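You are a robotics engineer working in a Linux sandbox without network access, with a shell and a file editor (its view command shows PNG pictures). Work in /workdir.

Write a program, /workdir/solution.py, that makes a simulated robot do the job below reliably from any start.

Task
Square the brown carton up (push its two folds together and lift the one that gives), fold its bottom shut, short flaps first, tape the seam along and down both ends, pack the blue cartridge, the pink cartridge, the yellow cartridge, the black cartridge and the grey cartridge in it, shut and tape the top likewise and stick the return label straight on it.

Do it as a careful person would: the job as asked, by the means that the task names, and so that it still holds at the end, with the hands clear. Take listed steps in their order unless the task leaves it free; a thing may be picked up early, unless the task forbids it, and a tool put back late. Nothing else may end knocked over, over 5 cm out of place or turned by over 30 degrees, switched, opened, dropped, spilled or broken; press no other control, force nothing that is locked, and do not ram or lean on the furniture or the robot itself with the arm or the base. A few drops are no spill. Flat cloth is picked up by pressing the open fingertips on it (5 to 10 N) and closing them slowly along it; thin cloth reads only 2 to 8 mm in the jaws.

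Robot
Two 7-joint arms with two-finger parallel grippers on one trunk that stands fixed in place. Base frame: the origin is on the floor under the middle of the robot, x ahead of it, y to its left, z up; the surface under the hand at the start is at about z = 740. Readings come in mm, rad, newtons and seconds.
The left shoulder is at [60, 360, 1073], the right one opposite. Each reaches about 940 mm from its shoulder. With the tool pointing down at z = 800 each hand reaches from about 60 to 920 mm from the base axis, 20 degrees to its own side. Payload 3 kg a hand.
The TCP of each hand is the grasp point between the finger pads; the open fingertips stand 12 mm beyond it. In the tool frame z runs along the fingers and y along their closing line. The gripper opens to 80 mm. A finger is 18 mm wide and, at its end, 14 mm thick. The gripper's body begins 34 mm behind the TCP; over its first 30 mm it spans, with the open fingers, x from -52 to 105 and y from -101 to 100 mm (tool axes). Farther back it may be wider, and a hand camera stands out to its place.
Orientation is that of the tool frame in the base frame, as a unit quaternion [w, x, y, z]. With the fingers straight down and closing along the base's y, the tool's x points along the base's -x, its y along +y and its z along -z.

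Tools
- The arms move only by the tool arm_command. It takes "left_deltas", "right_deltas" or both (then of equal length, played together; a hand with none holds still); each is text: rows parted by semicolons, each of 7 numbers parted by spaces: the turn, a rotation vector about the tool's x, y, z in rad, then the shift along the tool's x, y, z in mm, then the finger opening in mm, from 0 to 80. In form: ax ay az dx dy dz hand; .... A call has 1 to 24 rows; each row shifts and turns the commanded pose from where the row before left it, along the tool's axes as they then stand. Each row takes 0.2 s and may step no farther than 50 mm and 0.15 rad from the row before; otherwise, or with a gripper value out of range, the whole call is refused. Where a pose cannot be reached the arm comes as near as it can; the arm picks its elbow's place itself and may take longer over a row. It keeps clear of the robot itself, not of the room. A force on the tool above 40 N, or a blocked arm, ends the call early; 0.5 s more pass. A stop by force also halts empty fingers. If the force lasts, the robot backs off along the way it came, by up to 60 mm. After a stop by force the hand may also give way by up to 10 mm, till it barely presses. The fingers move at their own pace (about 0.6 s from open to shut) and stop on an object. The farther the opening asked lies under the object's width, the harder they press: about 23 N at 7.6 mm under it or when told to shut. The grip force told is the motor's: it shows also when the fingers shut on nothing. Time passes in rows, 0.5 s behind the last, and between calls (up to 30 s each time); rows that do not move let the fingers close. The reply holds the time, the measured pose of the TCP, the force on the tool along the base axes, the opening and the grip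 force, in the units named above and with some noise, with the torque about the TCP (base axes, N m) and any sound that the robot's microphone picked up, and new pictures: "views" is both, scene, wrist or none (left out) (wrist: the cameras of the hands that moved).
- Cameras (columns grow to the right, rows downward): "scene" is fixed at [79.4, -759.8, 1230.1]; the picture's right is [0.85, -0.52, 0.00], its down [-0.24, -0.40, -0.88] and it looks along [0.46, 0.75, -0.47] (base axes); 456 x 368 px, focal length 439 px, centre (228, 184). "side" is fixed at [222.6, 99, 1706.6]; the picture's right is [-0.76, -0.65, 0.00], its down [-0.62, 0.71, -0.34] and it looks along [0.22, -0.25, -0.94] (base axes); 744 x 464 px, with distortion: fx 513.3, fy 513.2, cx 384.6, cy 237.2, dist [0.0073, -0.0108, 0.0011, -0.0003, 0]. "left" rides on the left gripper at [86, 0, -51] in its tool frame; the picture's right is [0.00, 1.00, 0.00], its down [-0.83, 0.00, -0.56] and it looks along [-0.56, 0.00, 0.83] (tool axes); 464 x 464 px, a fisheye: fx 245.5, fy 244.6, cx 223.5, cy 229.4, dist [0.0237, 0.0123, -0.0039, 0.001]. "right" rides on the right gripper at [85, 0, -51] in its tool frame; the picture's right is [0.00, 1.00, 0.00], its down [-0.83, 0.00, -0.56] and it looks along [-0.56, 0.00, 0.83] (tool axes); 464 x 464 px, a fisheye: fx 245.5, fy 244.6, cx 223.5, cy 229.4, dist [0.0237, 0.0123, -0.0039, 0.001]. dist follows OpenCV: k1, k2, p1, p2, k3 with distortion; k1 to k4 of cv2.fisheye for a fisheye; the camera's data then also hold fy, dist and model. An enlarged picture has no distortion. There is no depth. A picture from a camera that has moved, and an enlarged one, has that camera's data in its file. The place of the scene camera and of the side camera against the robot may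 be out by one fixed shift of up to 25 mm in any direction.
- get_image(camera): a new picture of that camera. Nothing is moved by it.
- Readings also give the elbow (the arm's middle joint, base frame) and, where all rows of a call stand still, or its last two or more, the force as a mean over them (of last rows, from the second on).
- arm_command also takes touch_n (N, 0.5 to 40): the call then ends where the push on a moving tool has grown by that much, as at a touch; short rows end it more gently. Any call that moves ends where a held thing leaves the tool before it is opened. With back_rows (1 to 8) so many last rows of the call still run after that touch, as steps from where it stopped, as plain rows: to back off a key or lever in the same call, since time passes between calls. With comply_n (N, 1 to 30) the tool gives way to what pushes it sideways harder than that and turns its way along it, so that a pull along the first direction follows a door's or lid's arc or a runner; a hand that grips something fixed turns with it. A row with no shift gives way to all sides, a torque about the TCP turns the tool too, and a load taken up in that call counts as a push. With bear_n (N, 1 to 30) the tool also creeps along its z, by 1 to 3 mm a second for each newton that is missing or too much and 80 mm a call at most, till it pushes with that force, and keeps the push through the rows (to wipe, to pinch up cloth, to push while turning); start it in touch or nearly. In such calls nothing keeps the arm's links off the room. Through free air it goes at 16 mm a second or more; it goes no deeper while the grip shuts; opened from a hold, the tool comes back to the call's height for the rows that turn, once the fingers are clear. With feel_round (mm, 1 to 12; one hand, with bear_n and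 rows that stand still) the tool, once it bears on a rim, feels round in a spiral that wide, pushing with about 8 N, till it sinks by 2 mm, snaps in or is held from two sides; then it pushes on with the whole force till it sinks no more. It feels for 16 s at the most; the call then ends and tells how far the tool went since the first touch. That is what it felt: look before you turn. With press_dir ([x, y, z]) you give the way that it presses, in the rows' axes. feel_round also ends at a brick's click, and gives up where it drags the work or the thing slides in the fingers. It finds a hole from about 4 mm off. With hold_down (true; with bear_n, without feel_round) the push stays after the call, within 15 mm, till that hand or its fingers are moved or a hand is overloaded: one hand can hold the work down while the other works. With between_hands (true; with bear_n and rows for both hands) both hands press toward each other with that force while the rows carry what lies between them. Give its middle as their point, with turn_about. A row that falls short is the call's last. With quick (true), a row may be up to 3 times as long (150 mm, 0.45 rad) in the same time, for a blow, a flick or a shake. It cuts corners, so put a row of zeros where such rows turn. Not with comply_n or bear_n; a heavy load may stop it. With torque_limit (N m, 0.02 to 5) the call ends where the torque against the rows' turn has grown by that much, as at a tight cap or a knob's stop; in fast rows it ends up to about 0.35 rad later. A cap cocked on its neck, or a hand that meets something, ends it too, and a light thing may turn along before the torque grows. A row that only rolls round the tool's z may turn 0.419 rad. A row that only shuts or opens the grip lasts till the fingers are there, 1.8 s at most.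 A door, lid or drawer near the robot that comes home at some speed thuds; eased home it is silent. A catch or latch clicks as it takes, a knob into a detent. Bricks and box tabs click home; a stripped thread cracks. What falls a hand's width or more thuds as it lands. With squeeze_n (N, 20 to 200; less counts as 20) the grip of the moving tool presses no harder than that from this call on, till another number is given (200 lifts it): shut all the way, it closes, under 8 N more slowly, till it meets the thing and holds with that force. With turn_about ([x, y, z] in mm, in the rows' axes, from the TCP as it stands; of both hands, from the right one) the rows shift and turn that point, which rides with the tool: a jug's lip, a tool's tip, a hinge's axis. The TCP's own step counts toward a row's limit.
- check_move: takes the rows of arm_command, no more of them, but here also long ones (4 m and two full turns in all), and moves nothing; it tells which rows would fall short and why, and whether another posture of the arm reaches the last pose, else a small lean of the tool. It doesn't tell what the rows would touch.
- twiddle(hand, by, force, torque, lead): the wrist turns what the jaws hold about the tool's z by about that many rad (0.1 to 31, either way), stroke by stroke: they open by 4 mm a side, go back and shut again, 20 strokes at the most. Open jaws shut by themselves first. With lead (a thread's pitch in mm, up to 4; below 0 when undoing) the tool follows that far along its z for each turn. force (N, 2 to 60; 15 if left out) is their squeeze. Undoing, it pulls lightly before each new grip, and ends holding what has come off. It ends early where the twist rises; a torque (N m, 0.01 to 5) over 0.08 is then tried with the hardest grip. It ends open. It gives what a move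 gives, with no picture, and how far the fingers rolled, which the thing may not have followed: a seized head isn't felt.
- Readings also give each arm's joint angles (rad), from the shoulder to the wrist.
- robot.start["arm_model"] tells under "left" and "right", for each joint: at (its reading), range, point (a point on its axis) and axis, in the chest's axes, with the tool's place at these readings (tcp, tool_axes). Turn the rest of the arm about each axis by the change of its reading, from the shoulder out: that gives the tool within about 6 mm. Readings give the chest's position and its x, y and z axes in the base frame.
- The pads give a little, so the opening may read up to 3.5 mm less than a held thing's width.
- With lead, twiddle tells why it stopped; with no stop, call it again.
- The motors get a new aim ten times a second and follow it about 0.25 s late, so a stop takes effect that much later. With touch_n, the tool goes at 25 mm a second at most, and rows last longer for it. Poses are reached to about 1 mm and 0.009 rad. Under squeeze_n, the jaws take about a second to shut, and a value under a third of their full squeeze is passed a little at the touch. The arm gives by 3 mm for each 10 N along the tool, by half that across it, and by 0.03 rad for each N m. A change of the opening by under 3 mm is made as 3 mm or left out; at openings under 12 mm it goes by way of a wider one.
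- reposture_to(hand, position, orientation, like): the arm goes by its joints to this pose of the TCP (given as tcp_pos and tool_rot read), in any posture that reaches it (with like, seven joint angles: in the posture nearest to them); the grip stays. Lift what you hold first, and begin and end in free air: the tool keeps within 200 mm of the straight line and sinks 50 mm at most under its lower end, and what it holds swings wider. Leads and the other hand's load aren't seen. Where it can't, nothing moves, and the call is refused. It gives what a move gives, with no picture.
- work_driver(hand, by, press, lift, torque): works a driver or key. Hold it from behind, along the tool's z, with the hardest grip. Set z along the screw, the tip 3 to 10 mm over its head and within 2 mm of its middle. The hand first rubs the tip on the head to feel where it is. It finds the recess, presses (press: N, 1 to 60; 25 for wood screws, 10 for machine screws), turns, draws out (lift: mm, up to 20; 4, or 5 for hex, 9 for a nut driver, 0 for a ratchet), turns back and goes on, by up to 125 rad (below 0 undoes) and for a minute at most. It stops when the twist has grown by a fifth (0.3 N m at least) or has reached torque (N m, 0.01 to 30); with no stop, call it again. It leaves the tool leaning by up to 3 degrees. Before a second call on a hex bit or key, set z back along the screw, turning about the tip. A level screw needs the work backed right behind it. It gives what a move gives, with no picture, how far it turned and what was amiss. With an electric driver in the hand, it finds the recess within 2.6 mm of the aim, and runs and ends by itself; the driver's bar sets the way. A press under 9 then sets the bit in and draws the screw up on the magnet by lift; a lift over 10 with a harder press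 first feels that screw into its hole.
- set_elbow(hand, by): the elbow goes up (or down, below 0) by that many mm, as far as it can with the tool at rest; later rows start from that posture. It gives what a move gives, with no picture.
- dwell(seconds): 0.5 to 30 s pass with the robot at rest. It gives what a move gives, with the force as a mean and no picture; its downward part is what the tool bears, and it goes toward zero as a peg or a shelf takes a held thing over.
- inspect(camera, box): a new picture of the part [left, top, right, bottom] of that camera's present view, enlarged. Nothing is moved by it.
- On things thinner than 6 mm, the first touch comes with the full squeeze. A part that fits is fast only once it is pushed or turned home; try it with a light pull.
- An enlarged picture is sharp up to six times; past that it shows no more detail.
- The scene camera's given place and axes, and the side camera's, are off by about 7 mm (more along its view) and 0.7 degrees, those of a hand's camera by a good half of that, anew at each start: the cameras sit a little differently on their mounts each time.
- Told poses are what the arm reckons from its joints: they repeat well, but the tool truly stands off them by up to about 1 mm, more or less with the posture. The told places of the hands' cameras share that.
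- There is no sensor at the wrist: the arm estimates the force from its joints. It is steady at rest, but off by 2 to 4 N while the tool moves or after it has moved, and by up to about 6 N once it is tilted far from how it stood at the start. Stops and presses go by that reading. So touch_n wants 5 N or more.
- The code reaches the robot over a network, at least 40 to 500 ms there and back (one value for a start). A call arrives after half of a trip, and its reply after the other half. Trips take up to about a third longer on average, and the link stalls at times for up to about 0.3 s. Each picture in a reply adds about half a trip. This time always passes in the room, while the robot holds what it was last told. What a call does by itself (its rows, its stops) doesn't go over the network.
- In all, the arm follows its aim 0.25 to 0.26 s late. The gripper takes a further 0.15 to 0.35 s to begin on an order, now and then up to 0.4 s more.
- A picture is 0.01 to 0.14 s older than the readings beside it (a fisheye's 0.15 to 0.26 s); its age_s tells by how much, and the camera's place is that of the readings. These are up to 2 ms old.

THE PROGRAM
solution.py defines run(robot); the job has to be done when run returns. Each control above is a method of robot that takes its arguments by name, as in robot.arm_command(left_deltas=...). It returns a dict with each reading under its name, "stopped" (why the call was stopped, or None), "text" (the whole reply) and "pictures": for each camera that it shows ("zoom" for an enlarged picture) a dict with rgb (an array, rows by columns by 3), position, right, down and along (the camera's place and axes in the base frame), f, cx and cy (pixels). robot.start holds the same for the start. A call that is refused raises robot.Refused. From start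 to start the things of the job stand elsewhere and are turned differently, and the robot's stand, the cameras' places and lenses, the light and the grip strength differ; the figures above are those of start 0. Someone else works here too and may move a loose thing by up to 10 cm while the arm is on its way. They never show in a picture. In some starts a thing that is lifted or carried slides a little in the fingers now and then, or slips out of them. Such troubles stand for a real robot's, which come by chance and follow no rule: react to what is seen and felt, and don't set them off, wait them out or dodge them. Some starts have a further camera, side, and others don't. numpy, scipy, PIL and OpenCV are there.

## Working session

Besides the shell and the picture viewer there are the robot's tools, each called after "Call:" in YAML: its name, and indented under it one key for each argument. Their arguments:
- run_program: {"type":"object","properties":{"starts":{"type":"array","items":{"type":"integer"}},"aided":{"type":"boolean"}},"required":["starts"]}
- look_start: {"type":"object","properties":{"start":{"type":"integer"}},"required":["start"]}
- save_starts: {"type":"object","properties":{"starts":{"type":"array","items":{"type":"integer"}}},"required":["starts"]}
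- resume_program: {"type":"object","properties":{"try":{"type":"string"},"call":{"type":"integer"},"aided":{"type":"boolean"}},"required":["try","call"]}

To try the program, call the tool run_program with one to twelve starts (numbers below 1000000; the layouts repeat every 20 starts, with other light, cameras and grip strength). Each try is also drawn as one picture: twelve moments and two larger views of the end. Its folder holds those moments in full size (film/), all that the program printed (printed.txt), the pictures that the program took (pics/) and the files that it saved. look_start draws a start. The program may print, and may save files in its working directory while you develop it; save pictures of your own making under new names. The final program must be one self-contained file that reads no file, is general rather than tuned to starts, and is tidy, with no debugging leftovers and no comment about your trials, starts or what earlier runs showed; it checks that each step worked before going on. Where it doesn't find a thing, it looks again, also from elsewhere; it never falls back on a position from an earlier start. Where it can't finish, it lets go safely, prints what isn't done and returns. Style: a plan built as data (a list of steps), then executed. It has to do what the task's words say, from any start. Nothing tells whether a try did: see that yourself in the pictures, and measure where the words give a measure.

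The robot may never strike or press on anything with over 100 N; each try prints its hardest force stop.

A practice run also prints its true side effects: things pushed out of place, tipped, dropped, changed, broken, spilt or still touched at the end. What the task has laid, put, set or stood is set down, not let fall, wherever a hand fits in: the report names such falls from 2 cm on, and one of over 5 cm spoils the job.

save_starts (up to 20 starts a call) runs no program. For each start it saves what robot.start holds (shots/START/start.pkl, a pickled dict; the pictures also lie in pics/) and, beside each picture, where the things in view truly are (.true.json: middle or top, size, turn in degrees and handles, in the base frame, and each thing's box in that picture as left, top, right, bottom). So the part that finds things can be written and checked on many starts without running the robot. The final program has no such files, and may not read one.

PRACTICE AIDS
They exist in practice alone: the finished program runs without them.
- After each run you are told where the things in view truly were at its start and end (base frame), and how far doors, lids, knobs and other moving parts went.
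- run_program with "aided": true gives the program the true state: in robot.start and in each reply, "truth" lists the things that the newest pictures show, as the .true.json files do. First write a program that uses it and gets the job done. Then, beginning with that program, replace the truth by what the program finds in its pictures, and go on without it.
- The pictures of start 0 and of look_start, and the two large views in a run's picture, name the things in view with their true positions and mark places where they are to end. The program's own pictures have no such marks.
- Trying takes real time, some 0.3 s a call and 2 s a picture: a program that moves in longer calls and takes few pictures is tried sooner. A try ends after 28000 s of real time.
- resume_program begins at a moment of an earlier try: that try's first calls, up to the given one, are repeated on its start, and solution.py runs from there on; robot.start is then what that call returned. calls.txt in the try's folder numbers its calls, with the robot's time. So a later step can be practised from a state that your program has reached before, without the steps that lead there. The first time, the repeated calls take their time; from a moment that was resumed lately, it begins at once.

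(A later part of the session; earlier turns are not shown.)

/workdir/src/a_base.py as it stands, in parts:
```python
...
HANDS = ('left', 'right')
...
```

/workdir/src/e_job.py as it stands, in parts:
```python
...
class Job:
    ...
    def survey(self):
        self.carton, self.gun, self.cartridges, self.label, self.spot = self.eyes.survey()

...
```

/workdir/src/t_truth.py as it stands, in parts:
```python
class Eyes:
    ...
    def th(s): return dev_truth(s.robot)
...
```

```bash
cd /workdir && cat src/d_poses.py src/e_job.py
```

```text
# ------------------------------------------------------------------ where the hands go

def pressing_flat(flat, lift):
    """Fingertips of both hands on top of the flat carton."""
    return {hand: pose_with(TIP * Z, flat.at(100 * side, 0, TABLE + 11.3 + 1.3 * side + lift),
                            axes(-Z, side * flat.u), 60) for hand, side in SIDE.items()}


def fold_line(angle):
    """Where along the flat carton its rising fold is kept while it opens."""
    return (LENGTH + WIDTH) / 2 + np.interp(angle, [35, 60], [0, 20])


def backstop(flat, angle, squeeze):
    """The left hand against the fold that stays on the table."""
    tilt = np.interp(angle, [48, 85], [0, 33])
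    u = fold_line(angle) - LENGTH - WIDTH * cos(angle) + squeeze
    return pose_with((-9, 0, TIP), flat.at(u, 0, TABLE + 2 + 18 * sin(tilt)), leaning(-flat.u, tilt, -flat.u), 50)


def between_folds(flat, angle, squeeze):
    """Both hands against the two folds of the carton, which is opened to an angle."""
    fold = flat.at(fold_line(angle) - squeeze / 2, 0, TABLE + 9 + WIDTH * sin(angle))
    return {'left': backstop(flat, angle, squeeze / 2), 'right': pose_with((-9, 0, 0), fold, axes(-Z, flat.u), 50)}


def astride_fold(flat, crease, angle, press, grip=16):
    """The right fingers astride the raised fold, whose wall is hinged at u = crease."""
    steep = np.interp(angle, [25, 55], [72, 60])
    inset = 16 / sin(steep) if angle < steep else 16 * (sin(steep) + cos(steep) * cos(angle) / sin(angle))
    u = crease + (WIDTH - press) * cos(angle) + CARD * sin(angle) - inset
    roof = flat.at(u, 0, TABLE + 2 * CARD + (WIDTH - press) * sin(angle))
    return pose_with((0, grip / 2, TIP), roof, leaning(flat.u, 90 - steep, -flat.w), grip)


def standing_up(tube, angle, goal, hand, skew):
    """A pinch on the upper bottom flap of the lying carton, and the way that stands it up at goal."""
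    side = SIDE[hand]
    ahead = tube.w * cos(skew) - side * tube.u * sin(skew)
    flap = tube.at(WIDTH * cos(angle) + 50 * side, 10 - DEPTH / 2 - FLAP, TABLE + 1.5 * CARD + WIDTH * sin(angle))
    pinch = Pose(flap, axes(ahead, side * tube.u), 0)
    middle = tube.shifted(WIDTH / 2 * cos(angle))
    path = []
    for share in np.linspace(0, 1, 13):
        place, pitch = middle.toward(goal, share), 90 * share
        R = turn(Z, place.yaw - tube.yaw) @ turn(tube.u, -pitch)
        height = TABLE + 15 + (CARD + WIDTH / 2) * cos(pitch) + (DEPTH / 2 + FLAP) * sin(pitch)
        offset = pinch.p - middle.at(z=TABLE + CARD + WIDTH / 2)
        path.append(Pose(place.at(z=height) + R @ offset, R @ pinch.R, 0))
    return pinch, path


def on_flap(hinge, inward, x, angle, reach, tilt, grip, face=1, gap=0):
    """The inner fingertip on the outer (face 1) or inner (face -1) side of a flap that leans inward by angle."""
    R = leaning(-inward, tilt, x)
    inner = np.sign(R[:, 1] @ inward)
    along = inward * sin(angle) + Z * cos(angle)
    normal = face * (Z * sin(angle) - inward * cos(angle))
    if face > 0 and angle < -tilt:
        edge = hinge + along * FLAP + normal * CARD / 2 - inward * gap
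        return pose_with((0, inner * (grip / 2 + FINGER), TIP - 15), edge, R, grip)
    clear = (CARD if face > 0 else 0) + FINGER / 2 * abs(R[:, 1] @ normal) + gap
    return pose_with((0, inner * (grip + FINGER) / 2, TIP), hinge + along * reach + normal * clear, R, grip)


def on_short_flaps(box, rim, shear, angle, gap=0):
    across = box.w * sin(shear) + box.u * cos(shear)
    reach, tilt = np.interp(angle, [90, 130], [50, 42]), np.interp(angle, [110, 152], [25, 15])
    return {hand: on_flap(box.at(side * LENGTH / 2, 0, rim - SHORT_DROP), -side * np.cross(across, Z), -across,
                          angle, reach, tilt, 80, gap=gap) for hand, side in SIDE.items()}


def on_long_flaps(box, rim, angle, gap=0):
    reach = np.interp(angle, [-15, 20, 70], [60, 48, 40])
    tilt, grip = np.interp(angle, [-20, 15], [15, 35]), np.interp(angle, [-70, -25], [10, 80])
    return {hand: on_flap(box.at(0, side * WIDTH / 2, rim), -side * box.w, side * box.u,
                          angle, reach, tilt, grip, gap=gap) for hand, side in SIDE.items()}


def inside_long_flaps(box, rim, angle, gap=0):
    tilt, grip = np.interp(angle, [-70, -30], [15, 25]), np.interp(angle, [-90, -30], [40, 80])
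    return {hand: on_flap(box.at(0, side * WIDTH / 2, rim), -side * box.w, side * box.u,
                          angle, 55, tilt, grip, face=-1, gap=gap) for hand, side in SIDE.items()}


def squeezing(box, height, gap, ends):
    """Both hands against the end walls or the long walls of the carton."""
    across, half = (box.u, LENGTH / 2) if ends else (box.w, WIDTH / 2)
    return {hand: tips_on(box.at(z=height) + side * across * (half + CARD + gap),
                          leaning(side * across, 15, side * across), 60, side * across)
            for hand, side in SIDE.items()}


def rolling(box, height, gap, pitch, roll):
    """Both hands against the end walls, pitched down from level and rolled about the carton's length."""
    poses = {}
    for hand, side in SIDE.items():
        out = side * box.u
        R = turn(box.u, roll) @ leaning(out, 90 - pitch, out * sin(pitch) - Z * cos(pitch))
        poses[hand] = tips_on(box.at(side * (LENGTH / 2 + CARD + gap), 0, height), R, 60, out)
    return poses


def holding_down(box, rim, angle):
    """The left fingertips on the nearer long flap, clear of the seam."""
    spot = box.at(0, 22 * sin(angle) - CARD * cos(angle) - WIDTH / 2, rim + 22 * cos(angle) + CARD * sin(angle))
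    return tips_on(spot, leaning(-box.w, 55, Z), 70, Z)


ROLLER = np.array([223.0, -32.0, 29.0])     # in the gun's frame: from the handle's middle, on the table
ROLLER_RADIUS = 12.0
GUN_GRASP = Pose(np.array([54.0, 0.0, 30.0]), axes(-Z, -X), 0)


def gun_lying(place, grasp, lift=0):
    """The right hand on the gun that lies on the table."""
    R = turn(Z, place.yaw)
    return Pose(place.at(z=TABLE + lift) + R @ grasp.p, R @ grasp.R, 0)


def gun_working(box, rim, grasp, along, height, lean):
    """The right hand with the gun's roller over the seam, its handle leaning ahead."""
    R = turn(box.w, lean) @ axes(box.w, -Z)
    return Pose(box.at(along, 0, rim + CARD + height) + R @ (grasp.p - ROLLER), R @ grasp.R, 0)


def cartridge_pinch(place):
    """A slanted pinch on one upper corner of a cartridge, so that its other end hangs low in the carton."""
    along = place.u * np.sign(place.u[1])
    return Pose(place.at(z=TABLE + 41) - 34 * along, leaning(-along, 27, along), 42)


def in_carton(box, w, lift=0, grip=0):
    """The left hand as deep in the open carton as it fits."""
    return Pose(box.at(7, w, TABLE + 75 + lift), axes(-Z, -box.u), grip)


def label_pinch(label, back, lift, grip):
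    """The left fingers at the end of the label that stands out of its feeder."""
    return Pose(label.at(-46 - back, 0, TABLE + 78 + lift), leaning(-label.u, 30, -label.w), grip)


# ------------------------------------------------------------------ the job

class Job:
    def __init__(self, robot):
        self.arms = Arms(robot)
        self.eyes = Eyes(robot, self.arms)
        self.rim = RIM_INVERTED
        self.shear = 90.0
        self.grasp = GUN_GRASP

    def survey(self):
        self.carton, self.gun, self.cartridges, self.label, self.spot = self.eyes.survey()

    def centre_flat(self):
        arms, flat = self.arms, self.eyes.flat(self.carton)
        goal = self.spot._replace(yaw=-90)
        way = [pressing_flat(flat.toward(goal, share), -2.5) for share in np.linspace(0, 1, 6)]
        arms.approach(**by_hand([pressing_flat(flat, 15), *way]))
        arms.move(**way[0], step=4, hold=2)
        arms.move(**by_hand(way[1:]), step=15, swing=0.05)
        arms.move(**pressing_flat(goal, 60))
        self.carton = goal

    def square(self):
        arms, flat = self.arms, self.eyes.flat(self.carton)
        squeezes = {2: 23, 7: 23, 12: 20, 20: 14, 30: 10, 40: 7, 50: 6, 60: 5, 70: 5, 80: 5}
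        opening = [between_folds(flat, angle, squeeze) for angle, squeeze in squeezes.items()]
        arms.approach(**by_hand([between_folds(flat, 2, -20), *opening]))
        arms.move(**opening[0], step=3, hold=2)
        arms.move(**opening[1], step=2, hold=1)
        arms.move(**by_hand(opening[2:]), step=6, hold=2)
        arms.move(**by_hand([between_folds(flat, angle, 0) for angle in (70, 60, 50, 40, 32, 25)]), step=10)
        arms.shift(flat.u * 8, 'right')
        self.carton = flat

    def overfold(self):
        arms, flat = self.arms, self.carton

        def crease(angle):
            return fold_line(angle) - WIDTH * cos(angle)

        presses = {25: 0, 35: 0, 45: -0.5, 52: -0.5, 60: -0.5, 70: 0, 78: 0, 85: 0}
        rising = [{'left': backstop(flat, angle, 0), 'right': astride_fold(flat, crease(angle), angle, press)}
                  for angle, press in presses.items()]
        presses = {92: 7.5, 100: 7, 110: 6, 120: 4, 128: 2, 135: 0}
        over = [astride_fold(flat, crease(85), angle, press) for angle, press in presses.items()]
        presses = {120: 1, 110: 3, 100: 4, 90: 4, 84: 1}
        back = [astride_fold(flat, crease(85) + 10, angle, press) for angle, press in presses.items()]
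        astride = astride_fold(flat, crease(25), 25, 0, 45)
        arms.approach(right=[astride.moved(Z * 50), *over])
        arms.move(right=astride, step=10)
        arms.move(right=[rising[0]['right']] * 3)
        arms.move(**by_hand(rising), step=5, hold=1)
        arms.move(right=astride_fold(flat, crease(85), 85, 7.5), step=3, hold=1)
        arms.shift(flat.u * -12, 'left', step=4)
        arms.shift(flat.u * -110 + Z * 200, 'left')
        arms.move(right=over, step=5)
        arms.wait(4)
        arms.move(right=back, step=6, hold=2)
        arms.shift(Z * 15 + flat.u * 8, 'right', step=3)
        arms.park('right')
        self.carton = flat.shifted(crease(85) + 10 - LENGTH / 2)

    def stand_up(self):
        arms = self.arms
        tube, self.shear = self.eyes.tube(self.carton)
        pinch, way = standing_up(tube, self.shear, self.spot, 'left', 30)
        ready = pinch.moved(-45 * pinch.R[:, 2]).opened(40)
        arms.approach(left=[ready, *way])
        arms.move(left=pinch.opened(40), step=12)
        require(2 < arms.grip('left', 0) < 6, 'the flap is not between the fingers')
        arms.move(left=way, step=25, swing=0.1)
        arms.shift(Z * -20, 'left', step=3, touch=6)
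        arms.grip('left', 30)
        arms.shift(Z * 30, 'left')
        arms.rise('left')
        self.carton = self.spot

    def fold_short(self):
        arms = self.arms
        box, self.shear = self.eyes.box(self.carton, self.rim)[:2]
        way = [on_short_flaps(box, self.rim, np.interp(angle, [30, 90], [self.shear, 90]), angle)
               for angle in sweep(0, 156, 8)]
        arms.approach(**by_hand([on_short_flaps(box, self.rim, self.shear, 0, gap=20), *way]))
        arms.move(**by_hand(way), step=8)
        arms.wait(6)
        arms.move(**by_hand(way[:7:-1]), step=12)
        arms.rise(*HANDS)
        self.carton = box

    def fold_long(self):
        arms = self.arms
        box, _, _, start = self.eyes.box(self.carton, self.rim)
        way = [on_long_flaps(box, self.rim, angle) for angle in sweep(start, 99, 8)]
        arms.approach(**by_hand([on_long_flaps(box, self.rim, start, gap=15), *way]))
        arms.move(**by_hand(way), step=7)
        arms.wait(10)
        arms.move(**by_hand([on_long_flaps(box, self.rim, angle) for angle in sweep(90, 15, 10)]), step=12)
        arms.rise(*HANDS)
        self.carton = box

    def taping_place(self):
        """Where the carton has to stand for the right arm to run the gun over it and down both ends."""
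        place = self.spot
        offset = place.at() - self.arms.shoulder('right')
        swing = np.interp(np.hypot(*offset[:2]), [370, 430, 480, 530, 580], [125, 116, 107, 85, 65])
        return place._replace(yaw=yaw_of(offset) + swing - 270)

    def slide_to(self, goal):
        arms = self.arms
        box = self.eyes.box(self.carton, self.rim)[0]
        height = self.rim - 26
        places = [box.toward(goal, share) for share in np.linspace(0, 1, 9)]
        ways = {ends: [squeezing(place, height, -2.5, ends) for place in places] for ends in (True, False)}
        ends = min(ways, key=lambda ends: arms.strain(**by_hand(ways[ends][::4])))
        arms.approach(**by_hand([squeezing(box, height, 18, ends), *ways[ends]]))
        arms.move(**ways[ends][0], step=5, hold=2)
        arms.move(**by_hand(ways[ends]), step=20, swing=0.1, hold=2)
        arms.move(**squeezing(goal, height, 20, ends), step=6)
        arms.rise(*HANDS)
        self.carton = goal

    def turn_for_taping(self):
        self.slide_to(self.taping_place())

    def turn_back(self):
        self.slide_to(self.spot)

    def take_gun(self):
        arms = self.arms
        arms.park('left')
        self.gun = self.eyes.gun(self.gun)
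        grasp = gun_lying(self.gun, GUN_GRASP).opened(45)
        arms.approach(right=[grasp.moved(Z * 50), grasp])
        arms.move(right=grasp, step=15)
        require(17 < arms.grip('right', 0) < 26, 'the handle is not between the fingers')
        arms.shift(Z * 30, 'right', step=8)
        arms.rise('right')

    def tape(self):
        arms, rim = self.arms, self.rim
        box, _, _, start = self.eyes.box(self.carton, rim)

        def gun(along, height, lean, aside=0):
            return gun_working(box.shifted(w=aside), rim, self.grasp, along, height, lean)

        wall = LENGTH / 2 + CARD + ROLLER_RADIUS
        shutting = [gun(-104, 10 + FLAP * cos(angle), 5, WIDTH / 2 - FLAP * sin(angle)) for angle in sweep(start, 90, 8)]
        first = [gun(-wall - 15, 60, -30), gun(-wall - 12, -35, -30), gun(-wall + 7, -35, -30), gun(-wall + 7, -13, -30),
                 gun(-wall - 5, -4, -30), gun(-wall - 5, 25, -20), gun(-104, 25, 5), gun(-104, 10, 5)]
        last = [gun(106, 22, 5), gun(wall + 6, 22, 65), gun(wall + 6, -6, 65), gun(wall - 4, -12, 65), gun(wall - 4, -38, 65)]
        holding = [holding_down(box, rim, angle) for angle in sweep(start, 90, 8)]

        def along_and_down():
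            arms.move(right=gun(106, 10, 5), step=8, hold=2)
            arms.move(right=last[:3], step=10)
            arms.move(right=last[3], step=3, hold=2)
            arms.move(right=last[4], step=3, hold=2)
            arms.move(right=[gun(wall + 4, -50, 65), gun(wall + 4, -50, 35)], step=4, swing=0.08, hold=2)
            arms.move(right=[gun(wall + 40, -50, 35), gun(wall + 40, 60, 10), gun(60, 100, 0)], step=15)

        arms.approach(left=[holding[0].moved(Z * 15), *holding])
        arms.move(left=holding + [holding[-1].moved(Z * -9)], step=4, hold=2)
        arms.swing_to('right', gun(0, 130, 0), first + last)
        arms.move(right=[shutting[0].moved(Z * 20)], step=20)
        arms.move(right=shutting, step=5, hold=2)
        along_and_down()
        arms.move(right=first[:2], step=20)
        arms.move(right=first[2], step=3, hold=2)
        arms.move(right=first[3], step=3, hold=2)
        arms.move(right=first[4:], step=5, hold=2)
        along_and_down()
        arms.shift(Z * 30, 'left', step=10)
        arms.swing_to('right', gun_lying(self.gun, self.grasp, SAFE - TABLE))
        arms.park('left')
        self.carton = box

    def return_gun(self):
        arms = self.arms
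        home = gun_lying(self.gun, self.grasp)
        arms.approach(right=[home.moved(Z * 15), home])
        arms.move(right=home.moved(Z * -3), step=3, touch=6)
        arms.grip('right', 45)
        arms.shift(Z * 50, 'right', step=15)
        arms.rise('right')

    def flip(self):
        arms = self.arms
        box, goal = self.eyes.box(self.carton, self.rim)[0], self.spot
        low, high, down = RIM_INVERTED + CARD - 62, TABLE + 195, TABLE + 62
        options = []
        for roll in (180, -180):
            way = [rolling(box, np.interp(pitch, [0, 45], [high, low + 25]), -3, pitch, 0) for pitch in (45, 30, 15, 0)]
            way += [rolling(box.toward(goal, share), high, -3, 0, roll * share) for share in np.linspace(0, 1, 13)[1:]]
            way += [rolling(goal, np.interp(pitch, [-25, 0], [down + 25, high]), -3, pitch, roll) for pitch in (-12, -25)]
            options.append((arms.strain(**by_hand(way[::2])), roll, way))
        _, roll, way = min(options, key=lambda option: option[0])
        arms.approach(**by_hand([rolling(box, low, 18, 45, 0), *way]))
        arms.move(**rolling(box, low, -3, 45, 0), step=5, hold=2)
        arms.move(**by_hand(way), step=20, swing=0.12, hold=2)
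        arms.move(**rolling(goal, down, -3, -25, roll), step=4, hold=2)
        arms.move(**by_hand([rolling(goal, down + rise, gap, -25, roll) for rise, gap in ((0, 5), (25, 25))]), step=6)
        arms.rise(*HANDS)
        self.carton, self.rim = goal, RIM_UPRIGHT

    def spread(self):
        arms = self.arms
        box = self.eyes.box(self.carton, self.rim)[0]
        way = [inside_long_flaps(box, self.rim, angle) for angle in sweep(0, -140, 8)]
        arms.approach(**by_hand([inside_long_flaps(box, self.rim, 0, gap=18), *way]))
        arms.move(**by_hand(way), step=8)
        arms.wait(6)
        arms.move(**by_hand(way[:7:-1]), step=12)
        arms.rise(*HANDS)
        self.carton = box

    def pack(self, colour, entry, slot):
        arms = self.arms
        arms.park('right')
        box = self.eyes.box(self.carton, self.rim)[0]
        pinch = cartridge_pinch(self.eyes.cartridge(colour))
        arms.approach(left=[pinch.moved(Z * 40), pinch])
        arms.move(left=pinch, step=12)
        require(20 < arms.grip('left', 0) < 27, 'the cartridge is not between the fingers')
        arms.shift(Z * 50, 'left', step=12)
        arms.approach(left=[in_carton(box, entry, 50), in_carton(box, slot)])
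        arms.move(left=in_carton(box, entry, 2), step=8)
        arms.move(left=[in_carton(box, slot, 2), in_carton(box, slot)], step=5, hold=1)
        arms.grip('left', 33)
        arms.move(left=in_carton(box, slot / 2, 60, 33), step=15)
        arms.rise('left')


PLAN = [
    ('find the things', Job.survey),
    ('slide the flat carton clear', Job.centre_flat),
    ('open the carton', Job.square),
    ('square the carton', Job.overfold),
    ('stand the carton bottom up', Job.stand_up),
    ('fold the short bottom flaps', Job.fold_short),
    ('fold the long bottom flaps', Job.fold_long),
    ('turn the carton for taping', Job.turn_for_taping),
    ('take the tape gun', Job.take_gun),
    ('tape the bottom', Job.tape),
    ('put the tape gun back', Job.return_gun),
    ('turn the carton back', Job.turn_back),
    ('turn the carton over', Job.flip),
    ('spread the long top flaps', Job.spread),
    ('pack the blue cartridge', Job.pack, 'blue', 30, 30),
    ('pack the pink cartridge', Job.pack, 'pink', -1, 32),
    ('pack the yellow cartridge', Job.pack, 'yellow', -30, -30),
    ('pack the black cartridge', Job.pack, 'black', 1, -32),
    ('pack the grey cartridge', Job.pack, 'grey', 0, 0),
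    ('fold the short top flaps', Job.fold_short),
    ('fold the long top flaps', Job.fold_long),
    ('turn the carton for taping', Job.turn_for_taping),
    ('take the tape gun', Job.take_gun),
    ('tape the top', Job.tape),
    ('put the tape gun back', Job.return_gun),
    ('turn the carton back', Job.turn_back),
]
```

```bash
cd /workdir && cat src/t_truth.py src/z_dev.py build.py; echo ------; cat ve.py o3.py o5.py o6.py sv.py; echo -----; cat old/label_lay.py x1.py; cat off.py mont.py lz.sh
```

```text
class Eyes:
    def __init__(s, robot, arms): s.robot, s.arms = robot, arms
    def th(s): return dev_truth(s.robot)
    def survey(s):
        th = {t['name'].replace('brown carton ',''): t for t in s.robot.start['truth']}
        return s.flat(None), Place(421.6, -520, -10), {}, None, Place(470, -215, -105)
    def flat(s, guess):
        c = s.th()['brown carton']; return Place(*c['centre'][:2], c['yaw']).shifted(75)
    def tube(s, guess):
        t = s.th(); c = t['brown carton']; require(t['left wall']['now']>70,'flat'); return Place(*c['centre'][:2], c['yaw']), t['left wall']['now']
    def box(s, guess, rim): return true_box(s.th(), guess, rim)
    def gun(s, guess):
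        g = s.th().get('green tape gun')
        return Place(*g['centre'][:2], g['yaw']).shifted(-84.7, -17) if g else guess
    def cartridge(s, colour):
        c = s.th()[colour + ' cartridge']; return Place(*c['centre'][:2], c['yaw'])



# ---- dev harness
import pickle, base64, traceback, zlib
np.set_printoptions(precision=1, suppress=True, linewidth=200)
def dev_truth(robot, cams=('scene', 'side')):
    th = {}
    for c in cams:
        if c in ('side',) and not DEV.get('side', True): continue
        try: th.update({t['name'].replace('brown carton ', ''): t for t in robot.get_image(camera=c).get('truth', [])})
        except Exception: DEV['side'] = False
    return th
def true_box(t, guess, rim):
    c = t['brown carton']; k = 'bottom' if rim > 880 else 'top'
    yaw = guess.yaw + wrap(c['yaw'] - guess.yaw, 180); p = np.array(c['centre'], float)
    if 'back wall' in t: m = (p + np.array(t['back wall']['centre'])) / 2
    else: m = p + 76.7 * np.sign((guess.at() - p) @ heading(yaw + 90)) * heading(yaw + 90)
    box = Place(m[0], m[1], yaw); b = m - p
    e = b * np.sign(b @ box.w); shear = np.degrees(np.arctan2(e @ box.w, e @ box.u))
    f = lambda *n: np.mean([t[x % k]['now'] for x in n if x % k in t] or [np.nan])
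    return box, shear, f('left %s flap', 'right %s flap'), f('front %s flap', 'back %s flap')
def dev_state(robot):
    th = dev_truth(robot); c = th.get('brown carton', {})
    ab = lambda n: ''.join(w[0] for w in n.split())
    print('   T', c.get('centre'), c.get('yaw'), c.get('tilt'), ' '.join('%s=%.0f' % (ab(n), t['now']) for n, t in sorted(th.items()) if 'now' in t and (n == 'left wall' or 'flap' in n and abs(t['now']) > 2)))
    return th
class Counting:
    def __init__(s, robot, n): s._r, s.n = robot, n; s.start = dict(robot.start); s.Refused = robot.Refused
    def __getattr__(s, name):
        f = getattr(s._r, name)
        def g(**k):
            s.n += 1
            r = f(**k)
            if DEV.get('v') and name in ('arm_command', 'reposture_to'):
                hs = [h for h in HANDS if h + '_deltas' in k or k.get('hand') == h]
                if DEV['v'] > 1 or max(np.linalg.norm(r[h + '_wrist_force']) for h in hs) > 6 or r['stopped']:
                    print('  ', s.n, *['%s %s F%s g%.1f' % (h[0], np.round(r[h + '_tcp_pos']).astype(int), np.round(r[h + '_wrist_force']).astype(int), r[h + '_grip_width']) for h in hs], (r['stopped'] or '')[:90])
            return r
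        return g
def snapshot(job, robot):
    keep = lambda o: {k: v for k, v in vars(o).items() if k not in ('arms', 'eyes', 'robot')}
    return zlib.compress(pickle.dumps(plain((robot.n, keep(job), keep(job.eyes), job.arms.aim, {k: v for k, v in job.arms.reading.items() if k not in ('pictures', 'text', 'truth', 'arm_model')}, robot.start['arm_model']))))
def plain(o):
    if isinstance(o, tuple) and hasattr(o, '_fields'): return ('__nt', type(o).__name__, [plain(x) for x in o])
    if isinstance(o, dict): return {k: plain(v) for k, v in o.items()}
    if isinstance(o, (list, tuple)): return type(o)(plain(x) for x in o)
    return o
def rich(o):
    if isinstance(o, tuple) and len(o) == 3 and isinstance(o[0], str) and o[0] == '__nt': return globals()[o[1]](*[rich(x) for x in o[2]])
    if isinstance(o, dict): return {k: rich(v) for k, v in o.items()}
    if isinstance(o, (list, tuple)): return type(o)(rich(x) for x in o)
    return o
def run(robot):
    robot = Counting(robot, 0); first = DEV.get('first', 0)
    if DEV.get('state'):
        robot.n, js, es, aim, reading, model = rich(pickle.loads(zlib.decompress(base64.b64decode(DEV['state']))))
        robot.start.update(reading); robot.start['arm_model'] = model; robot.start.setdefault('chest position', [0, 0, 1073.])
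    job = Job(robot)
    if DEV.get('state'):
        vars(job).update(js); vars(job.eyes).update(es); job.arms.aim = aim
    i = first - 1
    for i, (name, step, *args) in list(enumerate(PLAN))[first:DEV.get('last', 99) + 1]:
        open('state_%d.bin' % i, 'wb').write(snapshot(job, robot))
        print('#%d %s @%d' % (i, name, robot.n))
        try: step(job, *args)
        except Exception as e:
            print('FAILED', robot.n, repr(e)[:300], [(f.name, f.lineno) for f in traceback.extract_tb(e.__traceback__)][1:]); dev_state(robot); return
        if DEV.get('truth', 1): dev_state(robot)
    open('state_%d.bin' % (i + 1), 'wb').write(snapshot(job, robot))
    if 'extra' in globals(): extra(job, robot)

def look_at(robot, cam, p, zoom=5):
    c = robot.start.get('pictures', {}).get(cam) or DEV.setdefault(cam + 'pic', None) or robot.get_image(camera=cam)['pictures'][cam]
    DEV[cam + 'pic'] = c
    d = np.array(p) - c['position']; z = d @ c['along']; u = c['cx'] + c['f'] * (d @ c['right']) / z; v = c['cy'] + c['f'] * (d @ c['down']) / z
    H, W = c['rgb'].shape[:2]; w, h = W / zoom / 2, H / zoom / 2
    u, v = np.clip(u, w + 1, W - w - 1), np.clip(v, h + 1, H - h - 1)
    return robot.inspect(camera=cam, box=[int(u - w), int(v - h), int(u + w), int(v + h)])
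#!/usr/bin/env python3
"""build.py [truth] [from=RUN:STEP] [last=N] [v=1] [x=extra.py]"""
import sys,glob,base64,pickle,zlib
a=dict((x.split('=')+['1'])[:2] for x in sys.argv[1:])
rd=lambda n:open('/workdir/src/'+n+'.py').read()
parts=['a_base','b_arms','t_truth' if 'truth' in a else 'c_eyes','d_poses','e_job']
s=''.join(map(rd,parts))
if 'final' in a: s+=rd('f_run')
else:
    dev={k:int(a[k]) for k in('last','v','tr') if k in a}
    if 'tr' in dev: dev['truth']=dev.pop('tr')
    if 'from' in a:
        r,st=a['from'].split(':'); d=glob.glob('/workdir/runs/'+r+'*')[0]; b=open(f'{d}/state_{st}.bin','rb').read()
        dev.update(first=int(st),state=base64.b64encode(b).decode()); print('resume',d.split('/')[-1],pickle.loads(zlib.decompress(b))[0])
    s+='\nDEV=%r\n'%dev+rd('z_dev')+(open(a['x']).read() if 'x' in a else '')
open('/workdir/solution.py','w').write(s); compile(s,'s','exec')
------
import time,pickle,os,sys
DBG=[]
exec(''.join(open('/workdir/src/%s.py'%n).read() for n in('a_base','b_arms','c_eyes','d_poses')))
from sv import survey
np.set_printoptions(precision=2,suppress=True,linewidth=200)
M=pickle.load(open('/workdir/mounts.pkl','rb'))
def white_of(view):
    rgb,ok=view.sample(grid(Place(620,view.p[1],0),TABLE,180,4)); px=rgb[ok]; b=px.sum(1)
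    return np.median(px[(b>np.percentile(b,60))&(np.ptp(px,axis=1)<0.12*b)],0)
def overlay(chart,solids,z=None):
    n=chart.mask.shape[0]; pts=chart.corner+np.arange(n)[:,None,None]*X*chart.mm+np.arange(n)[None,:,None]*Y*chart.mm
    rgb=np.uint8(np.clip(chart.view.sample(pts)[0]*200,0,255))[...,::-1].copy()
    d=chart.draw(solids); e=(d>0.5)&(cv2.erode(d,np.ones((3,3)))<=0.5); rgb[e]=(255,0,255)
    return rgb
from ve import *
M={}
for s in range(20):
    P,poses,th=survey(s); t=time.time()
    m=find_mounts({h:[P[v][h] for v in('v0','v1','v2','v3')] for h in HANDS}); M[s]=m
    print(s,m['left'],m['right'],DBG[-1][:2],round(DBG[-1][2],3),round(time.time()-t,1))
pickle.dump(M,open('mounts.pkl','wb'))
from ve import *
E=[];ims=[];G=[]
for s in range(20):
    P,poses,th=survey(s); t=time.time()
    c=th['brown carton']; F=Place(*c['centre'][:2],c['yaw']).shifted(75)
    W={h:white_of(View(P['v2'][h])) for h in HANDS}; out=[]
    V={h:[View(P[v][h],M[s][h],W[h]) for v in('v0','v1','v2','v3')] for h in HANDS}
    def err(v): d=Place(*v[:3]).at()-F.at(); return [d@F.u,d@F.w,v[2]-F.yaw]
    def shape(v): return [block(Place(*v[:3]),v[3],v[4],741,748)]
    for k in(0,1,2,3):
        ch=[Chart(V['right'][k],brown,F,748,240,2)]
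        x=fit(ch,shape,[*F,372,251],[50,50,20,20,20]); out+=err(x)+list(x[3:])
    E.append(out)
    if s<3: ims.append(overlay(Chart(V['right'][2],brown,F,748,210,1),shape(x)))
    g=th.get('green tape gun')
    c0=Place(550,-600,0); ch=[Chart(v,green,c0,784,350,4) for v in V['right'][:3]]
    g0=search(ch,gun_shape,c0,range(-180,180,8))
    if 'g2' in P:
        v=View(P['g2']['right'],M[s]['right'],W['right']); ch=[Chart(v,green,g0.shifted(50),784,170,1)]
        def gs(x):
            gun=Place(*x[:3]); hub = [gun.at(x[3] + x[5] * cos(angle), x[4] + x[5] * sin(angle), TABLE + 54) for angle in range(0, 360, 15)]
            return [block(gun, x[6], x[7], TABLE + 18, TABLE + 43), np.array(hub)]
        x=fit(ch,gs,[*g0,120,24,33,122,19.5],[50,50,20,9,9,9,9,9]); gp=Place(*x[:3]); d=np.array(g['centre'])-gp.at()
        G.append([d@gp.u,d@gp.w,gp.yaw-g['yaw'],*x[3:],ch[0].agreement(gs(x)),gp.distance(g0)])
        if s<3: ims.append(cv2.resize(overlay(ch[0],gs(x)),(421,421)))
E=np.array(E); print(E.mean(0)); print(E.std(0)); G=np.array(G); print(G.mean(0),G.std(0),sep='\n')
cv2.imwrite('v/m.png',np.vstack([np.hstack(ims[::2]),np.hstack(ims[1::2])]))
from ve import *
E=[];ims=[];G=[]
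for s in range(20):
    P,poses,th=survey(s); t=time.time()
    c=th['brown carton']; F=Place(*c['centre'][:2],c['yaw']).shifted(75)
    W={h:white_of(View(P['v2'][h])) for h in HANDS}; out=[]
    V={h:[View(P[v][h],M[s][h],W[h]) for v in('v0','v1','v2','v3')] for h in HANDS}
    v=V['left'][2]
    R=rectangles(v,Place(550,50,0),300,CARTRIDGE[:2],784,2,range(-180,0,6))
    names=('blue','pink','yellow','black','grey'); T={n:Place(*th[n+' cartridge']['centre'][:2],th[n+' cartridge']['yaw']) for n in names}
    txt=[]
    for sc,p in R[:12]:
        col,var=colour_of(v,p,784,CARTRIDGE[:2]); n=min(T,key=lambda n:T[n].distance(p)); d=T[n].distance(p)
        if var<0.3 and colour_name(col) or d<10: txt.append('%s%s:%.2f/%.2f/%.2f'%(n[:3]+'%d'%d if d<10 else 'X',str(colour_name(col))[:2],sc,col.mean(),var))
    L=rectangles(v,Place(550,200,0),250,LABEL,815,2,range(-90,90,4)); l=th['return label']; Lt=Place(*l['centre'][:2],l['yaw']+90)
    e=[table_edge(V['right'][k],F) for k in(0,2)]
    print(s,' '.join(txt),'| L',[(round(float(sc),2),int(p.distance(Lt))) for sc,p in L[:2]],[(int(q.x),q.yaw) for q in e],int(min(p.x for p in T.values())-e[0].x),round(time.time()-t,1))
import pickle,numpy as np
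def survey(s):
    log,th=pickle.load(open(f'/workdir/runs/{"045" if s<10 else "046"}_start{s}/survey.pkl','rb'))
    return {e[0]:e[1] for e in log},{e[0]:e[2] for e in log if len(e)>2},th
-----
def extra(job, robot):
    arms=job.arms; box=job.carton; top=job.rim+CARD
    arms.reading=robot.dwell(seconds=0.5)
    def see(p,z=5):
        r=look_at(robot,'scene',p,z); r=robot.get_image(camera='left'); print([(round((t['centre']-box.at())@box.u),round((t['centre']-box.at())@box.w),t['yaw'],t['tilt'],t['foot_top_z']) for t in r['truth'] if 'return label' in t['name']],arms.width('left'))
    spot=box.shifted(w=-44)
    def lay(back,lift,pitch=45,grip=0): return pose_with((0,0,TIP),spot.at(-back,0,top+lift),leaning(-spot.u,90-pitch,-spot.w),grip)
    arms.aim['left']=lay(20,95)
    arc=[lay(np.sqrt(92**2-h*h)-50,h) for h in (72,62,50,40,30,20,12)]
    arms.move(left=arc[:4],step=5,hold=2); see(spot.at(z=860),4)
    arms.move(left=arc[4:],step=5,hold=2); see(spot.at(z=860),4)
    def dab(u,lift,grip=30): return tips_on(spot.at(u,0,top+lift),leaning(spot.u,25,spot.u),grip,Z)
    arms.approach(right=[dab(30,20),dab(30,0)],height=1000)
    arms.move(right=dab(30,-3),step=4,hold=2)
    arms.move(left=lay(42,14,45,8),step=2,hold=5); see(spot.at(z=860),4)
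    arms.move(left=[lay(60,14,45,8),lay(80,40,45,8)],step=3,hold=2); see(spot.at(z=860),4)
    arms.rise('left')
    arms.move(right=dab(30,40)); see(spot.at(z=860),4)
def extra(job, robot):
    arms=job.arms; box=job.carton; top=job.rim+CARD
    arms.reading=robot.dwell(seconds=0.5)
    def see(p,z=5):
        r=look_at(robot,'scene',p,z); r=robot.get_image(camera='left'); print([(round((t['centre']-box.at())@box.u),round((t['centre']-box.at())@box.w),t['yaw'],t['tilt'],t['foot_top_z']) for t in r['truth'] if 'return label' in t['name']],arms.width('left'))
    spot=box.shifted(w=-44)
    def lay(back,lift,pitch=45,grip=0): return pose_with((0,0,TIP),spot.at(-back,0,top+lift),leaning(-spot.u,90-pitch,-spot.w),grip)
    arms.aim['left']=lay(20,95)
    arc=[lay(np.sqrt(92**2-h*h)-50,h) for h in (72,62,50,40,30,20,12)]
    arms.move(left=arc[:4],step=5,hold=2); see(spot.at(z=860),4)
    arms.move(left=arc[4:],step=5,hold=2); see(spot.at(z=860),4)
    def dab(u,lift,grip=30): return tips_on(spot.at(u,0,top+lift),leaning(spot.u,25,spot.u),grip,Z)
    arms.approach(right=[dab(30,20),dab(30,0)],height=1000)
    arms.move(right=dab(30,-3),step=4,hold=2)
    arms.move(left=lay(42,14,45,8),step=2,hold=5); see(spot.at(z=860),4)
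    arms.move(left=[lay(60,14,45,8),lay(80,40,45,8)],step=3,hold=2); see(spot.at(z=860),4)
    arms.rise('left')
    arms.move(right=dab(30,40)); see(spot.at(z=860),4)
import sys,pickle,numpy as np
src=''.join(open('/workdir/src/%s.py'%n).read() for n in('a_base','b_arms','d_poses'))
exec(src)
from lib0 import ARM
np.set_printoptions(precision=2,suppress=True,linewidth=200)
K={h:Kinematics(ARM[h],np.array([0,0,1073.])) for h in HANDS}
def spheres(h,q):
    p,R,pts,ax=K[h].forward(np.array([q],float)); p,R,pts,ax=p[0],R[0],pts[0],ax[0]
    fore=pts[4]-ax[4]*np.sign(ax[4]@(pts[4]-pts[3]))*384
    chain=[(pts[0]-Z*300,75),(pts[0],75),(pts[2],68),(pts[3],72),(fore,68),((fore+pts[4])/2,62),(pts[4],62),(pts[6],52),(p-100*R[:,2],45)]
    out=[]
    for (a,r),(b,r2) in zip(chain,chain[1:]):
        for t in np.linspace(0,1,max(2,int(np.linalg.norm(b-a)/40))): out.append([*(a+(b-a)*t),r+(r2-r)*t])
    for y in(-75,-37,0,37,75): out.append([*(p+R@[0,y,-65]),28])
    out.append([*(p+R@[85,0,-62]),20])
    return np.array(out)
def gap(ql,qr):
    a,b=spheres('left',ql),spheres('right',qr)
    d=np.linalg.norm(a[:,None,:3]-b[None,:,:3],axis=2)-a[:,None,3]-b[None,:,3]
    return d.min()
def own(h,q):
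    a=spheres(h,q); c=a[:9]; w=a[-12:]
    return (np.linalg.norm(c[:,None,:3]-w[None,:,:3],axis=2)-c[:,None,3]-w[None,:,3]).min()
def track(h,path):
    q,c=K[h].posture(path); qs=[]; q=q[None]
    for p in path: q,_=K[h].solve(p,q,16); qs.append(q[0])
    return qs,c
def pair(paths):
    t={h:track(h,paths[h]) for h in paths}; n=max(len(t[h][0]) for h in t)
    g=min(gap(t['left'][0][min(i,len(t['left'][0])-1)],t['right'][0][min(i,len(t['right'][0])-1)]) for i in range(n)) if len(t)>1 else 999
    return [round(float(t[h][1]),1) for h in t],int(g),int(min(own(h,q) for h in t for q in t[h][0]))
if __name__=='__main__':
    print(gap([1.253, 0.972, -0.017, 0.963, -0.602, 1.557, -0.995],[0.204, 0.778, -0.086, 1.182, 1.344, 2.178, 1.515]))
    from sv import survey
    for s in range(20):
        th=survey(s)[2]; g=th.get('green tape gun'); t=th.get('cartridge tray'); lf=th.get('carton leaflet')
        cs=[th[c+' cartridge'] for c in('blue','pink','yellow','black','grey')]
        yl=min(c['centre'][1] for c in cs)-58
        if g:
            P=Place(*g['centre'][:2],g['yaw']).shifted(-84.7,-17); yr=max(P.at(120,25)[1]+52,P.at(-61,10)[1],P.at(223,-32)[1]+12)
        else: yr=np.nan
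        print(s,'tray',int(yl),'gun',round(yr),'mid',round((yl+yr)/2),'gap',round(yl-yr)) if g else print(s,'tray',yl)
import sys,cv2,numpy as np
def mont(files,out,cols=3,w=None,label=True):
    ims=[cv2.imread(f) for f in files]
    H=max(i.shape[0] for i in ims); W=max(i.shape[1] for i in ims)
    if w: H=int(H*w/W); W0=W; W=w
    cells=[]
    for f,i in zip(files,ims):
        if w: 
            s=min(W/i.shape[1],H/i.shape[0]); i=cv2.resize(i,None,fx=s,fy=s,interpolation=cv2.INTER_AREA if s<1 else cv2.INTER_CUBIC)
        c=np.zeros((H,W,3),np.uint8); i=i[:H,:W]; c[:i.shape[0],:i.shape[1]]=i
        if label: cv2.putText(c,f.split('/')[-1][:-4],(3,14),0,0.45,(0,255,255),1)
        cells.append(c)
    while len(cells)%cols: cells.append(np.zeros((H,W,3),np.uint8))
    cv2.imwrite(out,np.vstack([np.hstack(cells[i:i+cols]) for i in range(0,len(cells),cols)]))
if __name__=='__main__':
    mont(sys.argv[4:],sys.argv[1],int(sys.argv[2]),int(sys.argv[3]) or None)
#!/bin/bash
rm -f v/m.png
d=$(ls -d runs/* | tail -1); python3 mont.py v/m.png ${2:-3} ${3:-560} $(ls $d/pics/*.png | grep -v -e side -e scene| tail -$1) 2>/dev/null; tail -${4:-1} $d/calls.txt | sed 's/arm_command/a/;s/get_image/g/;s/inspect/i/;s/ [0-9.]* s//' | tr '\n' ';'
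```

```bash
cd /workdir && cat > o7.py <<'EOF'
from ve import *
s=int(sys.argv[1]); P,poses,th=survey(s)
ims=[P[v][h]['rgb'][...,::-1] for h in HANDS for v in('v0','v1','v2','v3')]
cv2.imwrite('v/m.png',np.vstack([np.hstack(ims[:4]),np.hstack(ims[4:])]))
print({k:list(P[k]) for k in P}); print(poses['v0'])
for k,t in th.items(): print(k,t.get('centre'),t.get('size'),t.get('yaw'))
EOF
python3 o7.py 3; ls runs | tail -30 | tr '\n' ' '
```

```text
{'start': ['scene', 'right', 'left', 'side'], 's': ['scene', 'right', 'left', 'side'], 'v0': ['right', 'left'], 'v1': ['right', 'left'], 'v2': ['right', 'left'], 'v3': ['right', 'left'], 'g0': ['right'], 'g1': ['zoom'], 'l': ['left']}
{'left': (array([ 399.8,   99.8, 1181.8]), array([[-1.  ,  0.  , -0.09],
       [ 0.  ,  1.  ,  0.  ],
       [ 0.09, -0.  , -1.  ]])), 'right': (array([ 400.2, -300.1, 1182.3]), array([[-1.  ,  0.  , -0.09],
       [ 0.  ,  1.  ,  0.  ],
       [ 0.09,  0.  , -1.  ]]))}
brown carton [650.0, -215.0, 742.0] [220.0, 101.0, 4.0] -105.0
blue cartridge [564.0, 48.0, 764.0] [88.0, 24.0, 40.0] -90.0
brown carton inside None [208.0, 138.0] -105.0
pink cartridge [620.0, 46.0, 764.0] [88.0, 24.0, 40.0] -95.0
yellow cartridge [676.0, 44.0, 764.0] [88.0, 24.0, 40.0] -91.0
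black cartridge [732.0, 42.0, 764.0] [88.0, 24.0, 40.0] -89.0
grey cartridge [788.0, 40.0, 764.0] [88.0, 24.0, 40.0] -94.0
return label [646.0, 187.0, 815.0] [64.0, 100.0, 0.0] -84.0
label feeder [679.0, 191.0, 777.0] [120.0, 118.0, 75.0] -84.0
brown carton front bottom flap [564.0, -192.0, 742.0] None None
brown carton left bottom flap [577.0, -159.0, 748.0] None None
brown carton back bottom flap [525.0, -337.0, 751.0] None None
brown carton right bottom flap [519.0, -372.0, 744.0] None None
brown carton left wall [659.0, -181.0, 748.0] None None
brown carton back wall [610.0, -360.0, 751.0] None None
cartridge tray [676.0, 44.0, 747.0] [115.0, 300.0, 14.0] -92.0
brown carton right wall [601.0, -394.0, 744.0] None None
brown carton right top flap [683.0, -416.0, 744.0] None None
brown carton back top flap [696.0, -383.0, 751.0] None None
046_start15 046_start16 046_start17 046_start18 046_start19 047_start0 048_start0 049_start0 050_start0 051_start0 052_start0 053_start0 054_start0 055_start0 056_start0 057_start0 058_start0 059_start0 060_start0 061_start0 062_start0 063_start0 064_start0 065_start0 066_start0 067_start0 068_start0 069_start0 070_start0 071_start0 
```

View /workdir/v/m.png

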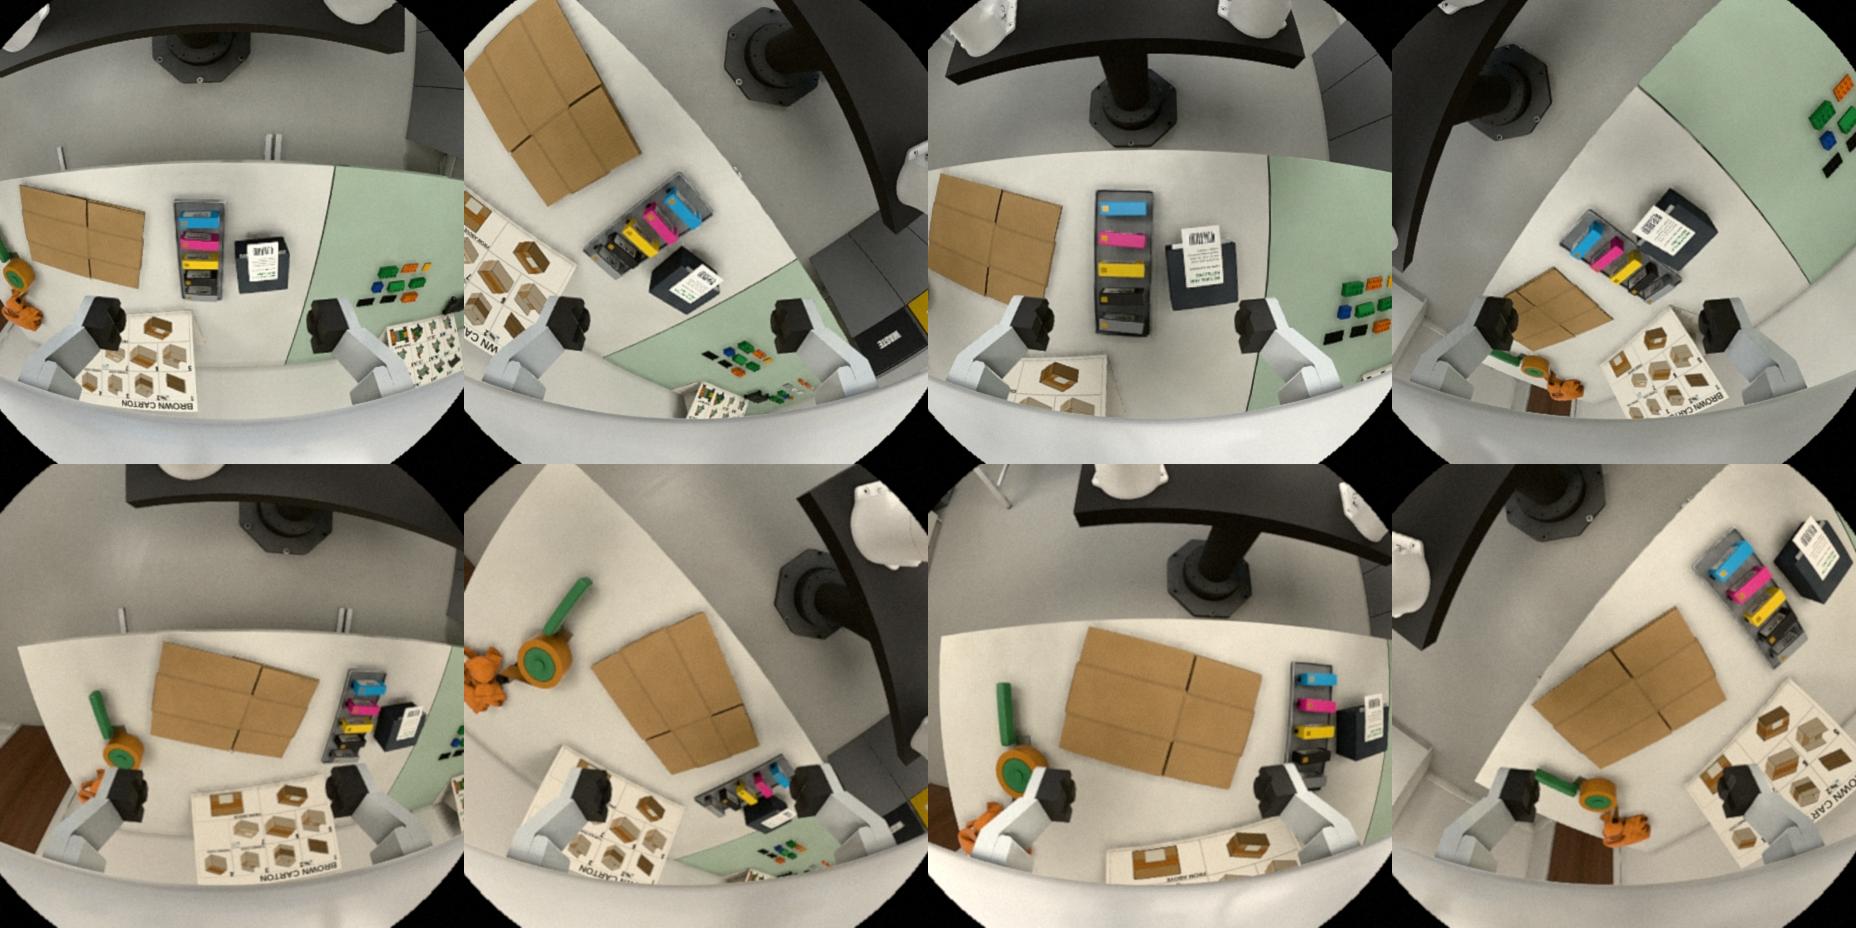

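```bash
cd /workdir && cat > o7.py <<'EOF'
from ve import *
ims=[]
for s in (0,5,9,19):
    P,poses,th=survey(s)
    ims+=[P[v]['left']['rgb'][...,::-1] if v in P else np.zeros((464,464,3),np.uint8) for v in('g2','l')]
    print(s,[ (n,th[n+' cartridge']['centre'][:2]) for n in('blue','pink','yellow','black','grey')],th['return label']['centre'],th['label feeder']['centre'],th['label feeder']['yaw'])
cv2.imwrite('v/m.png',np.vstack([np.hstack(ims[:4]),np.hstack(ims[4:])]))
EOF
python3 o7.py
```

```text
0 [('blue', [345.0, 84.0]), ('pink', [400.0, 80.0]), ('yellow', [456.0, 77.0]), ('black', [512.0, 73.0]), ('grey', [568.0, 69.0])] [496.0, 255.0, 815.0] [526.0, 241.0, 777.0] -115.0
5 [('blue', [394.0, -69.0]), ('pink', [450.0, -68.0]), ('yellow', [506.0, -68.0]), ('black', [562.0, -67.0]), ('grey', [618.0, -66.0])] [452.0, 94.0, 815.0] [485.0, 87.0, 777.0] -101.0
9 [('blue', [439.0, 30.0]), ('pink', [495.0, 31.0]), ('yellow', [551.0, 33.0]), ('black', [607.0, 34.0]), ('grey', [663.0, 35.0])] [482.0, 180.0, 815.0] [514.0, 186.0, 777.0] -81.0
19 [('blue', [345.0, 84.0]), ('pink', [401.0, 80.0]), ('yellow', [457.0, 76.0]), ('black', [512.0, 72.0]), ('grey', [568.0, 68.0])] [422.0, 231.0, 815.0] [455.0, 228.0, 777.0] -95.0
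```

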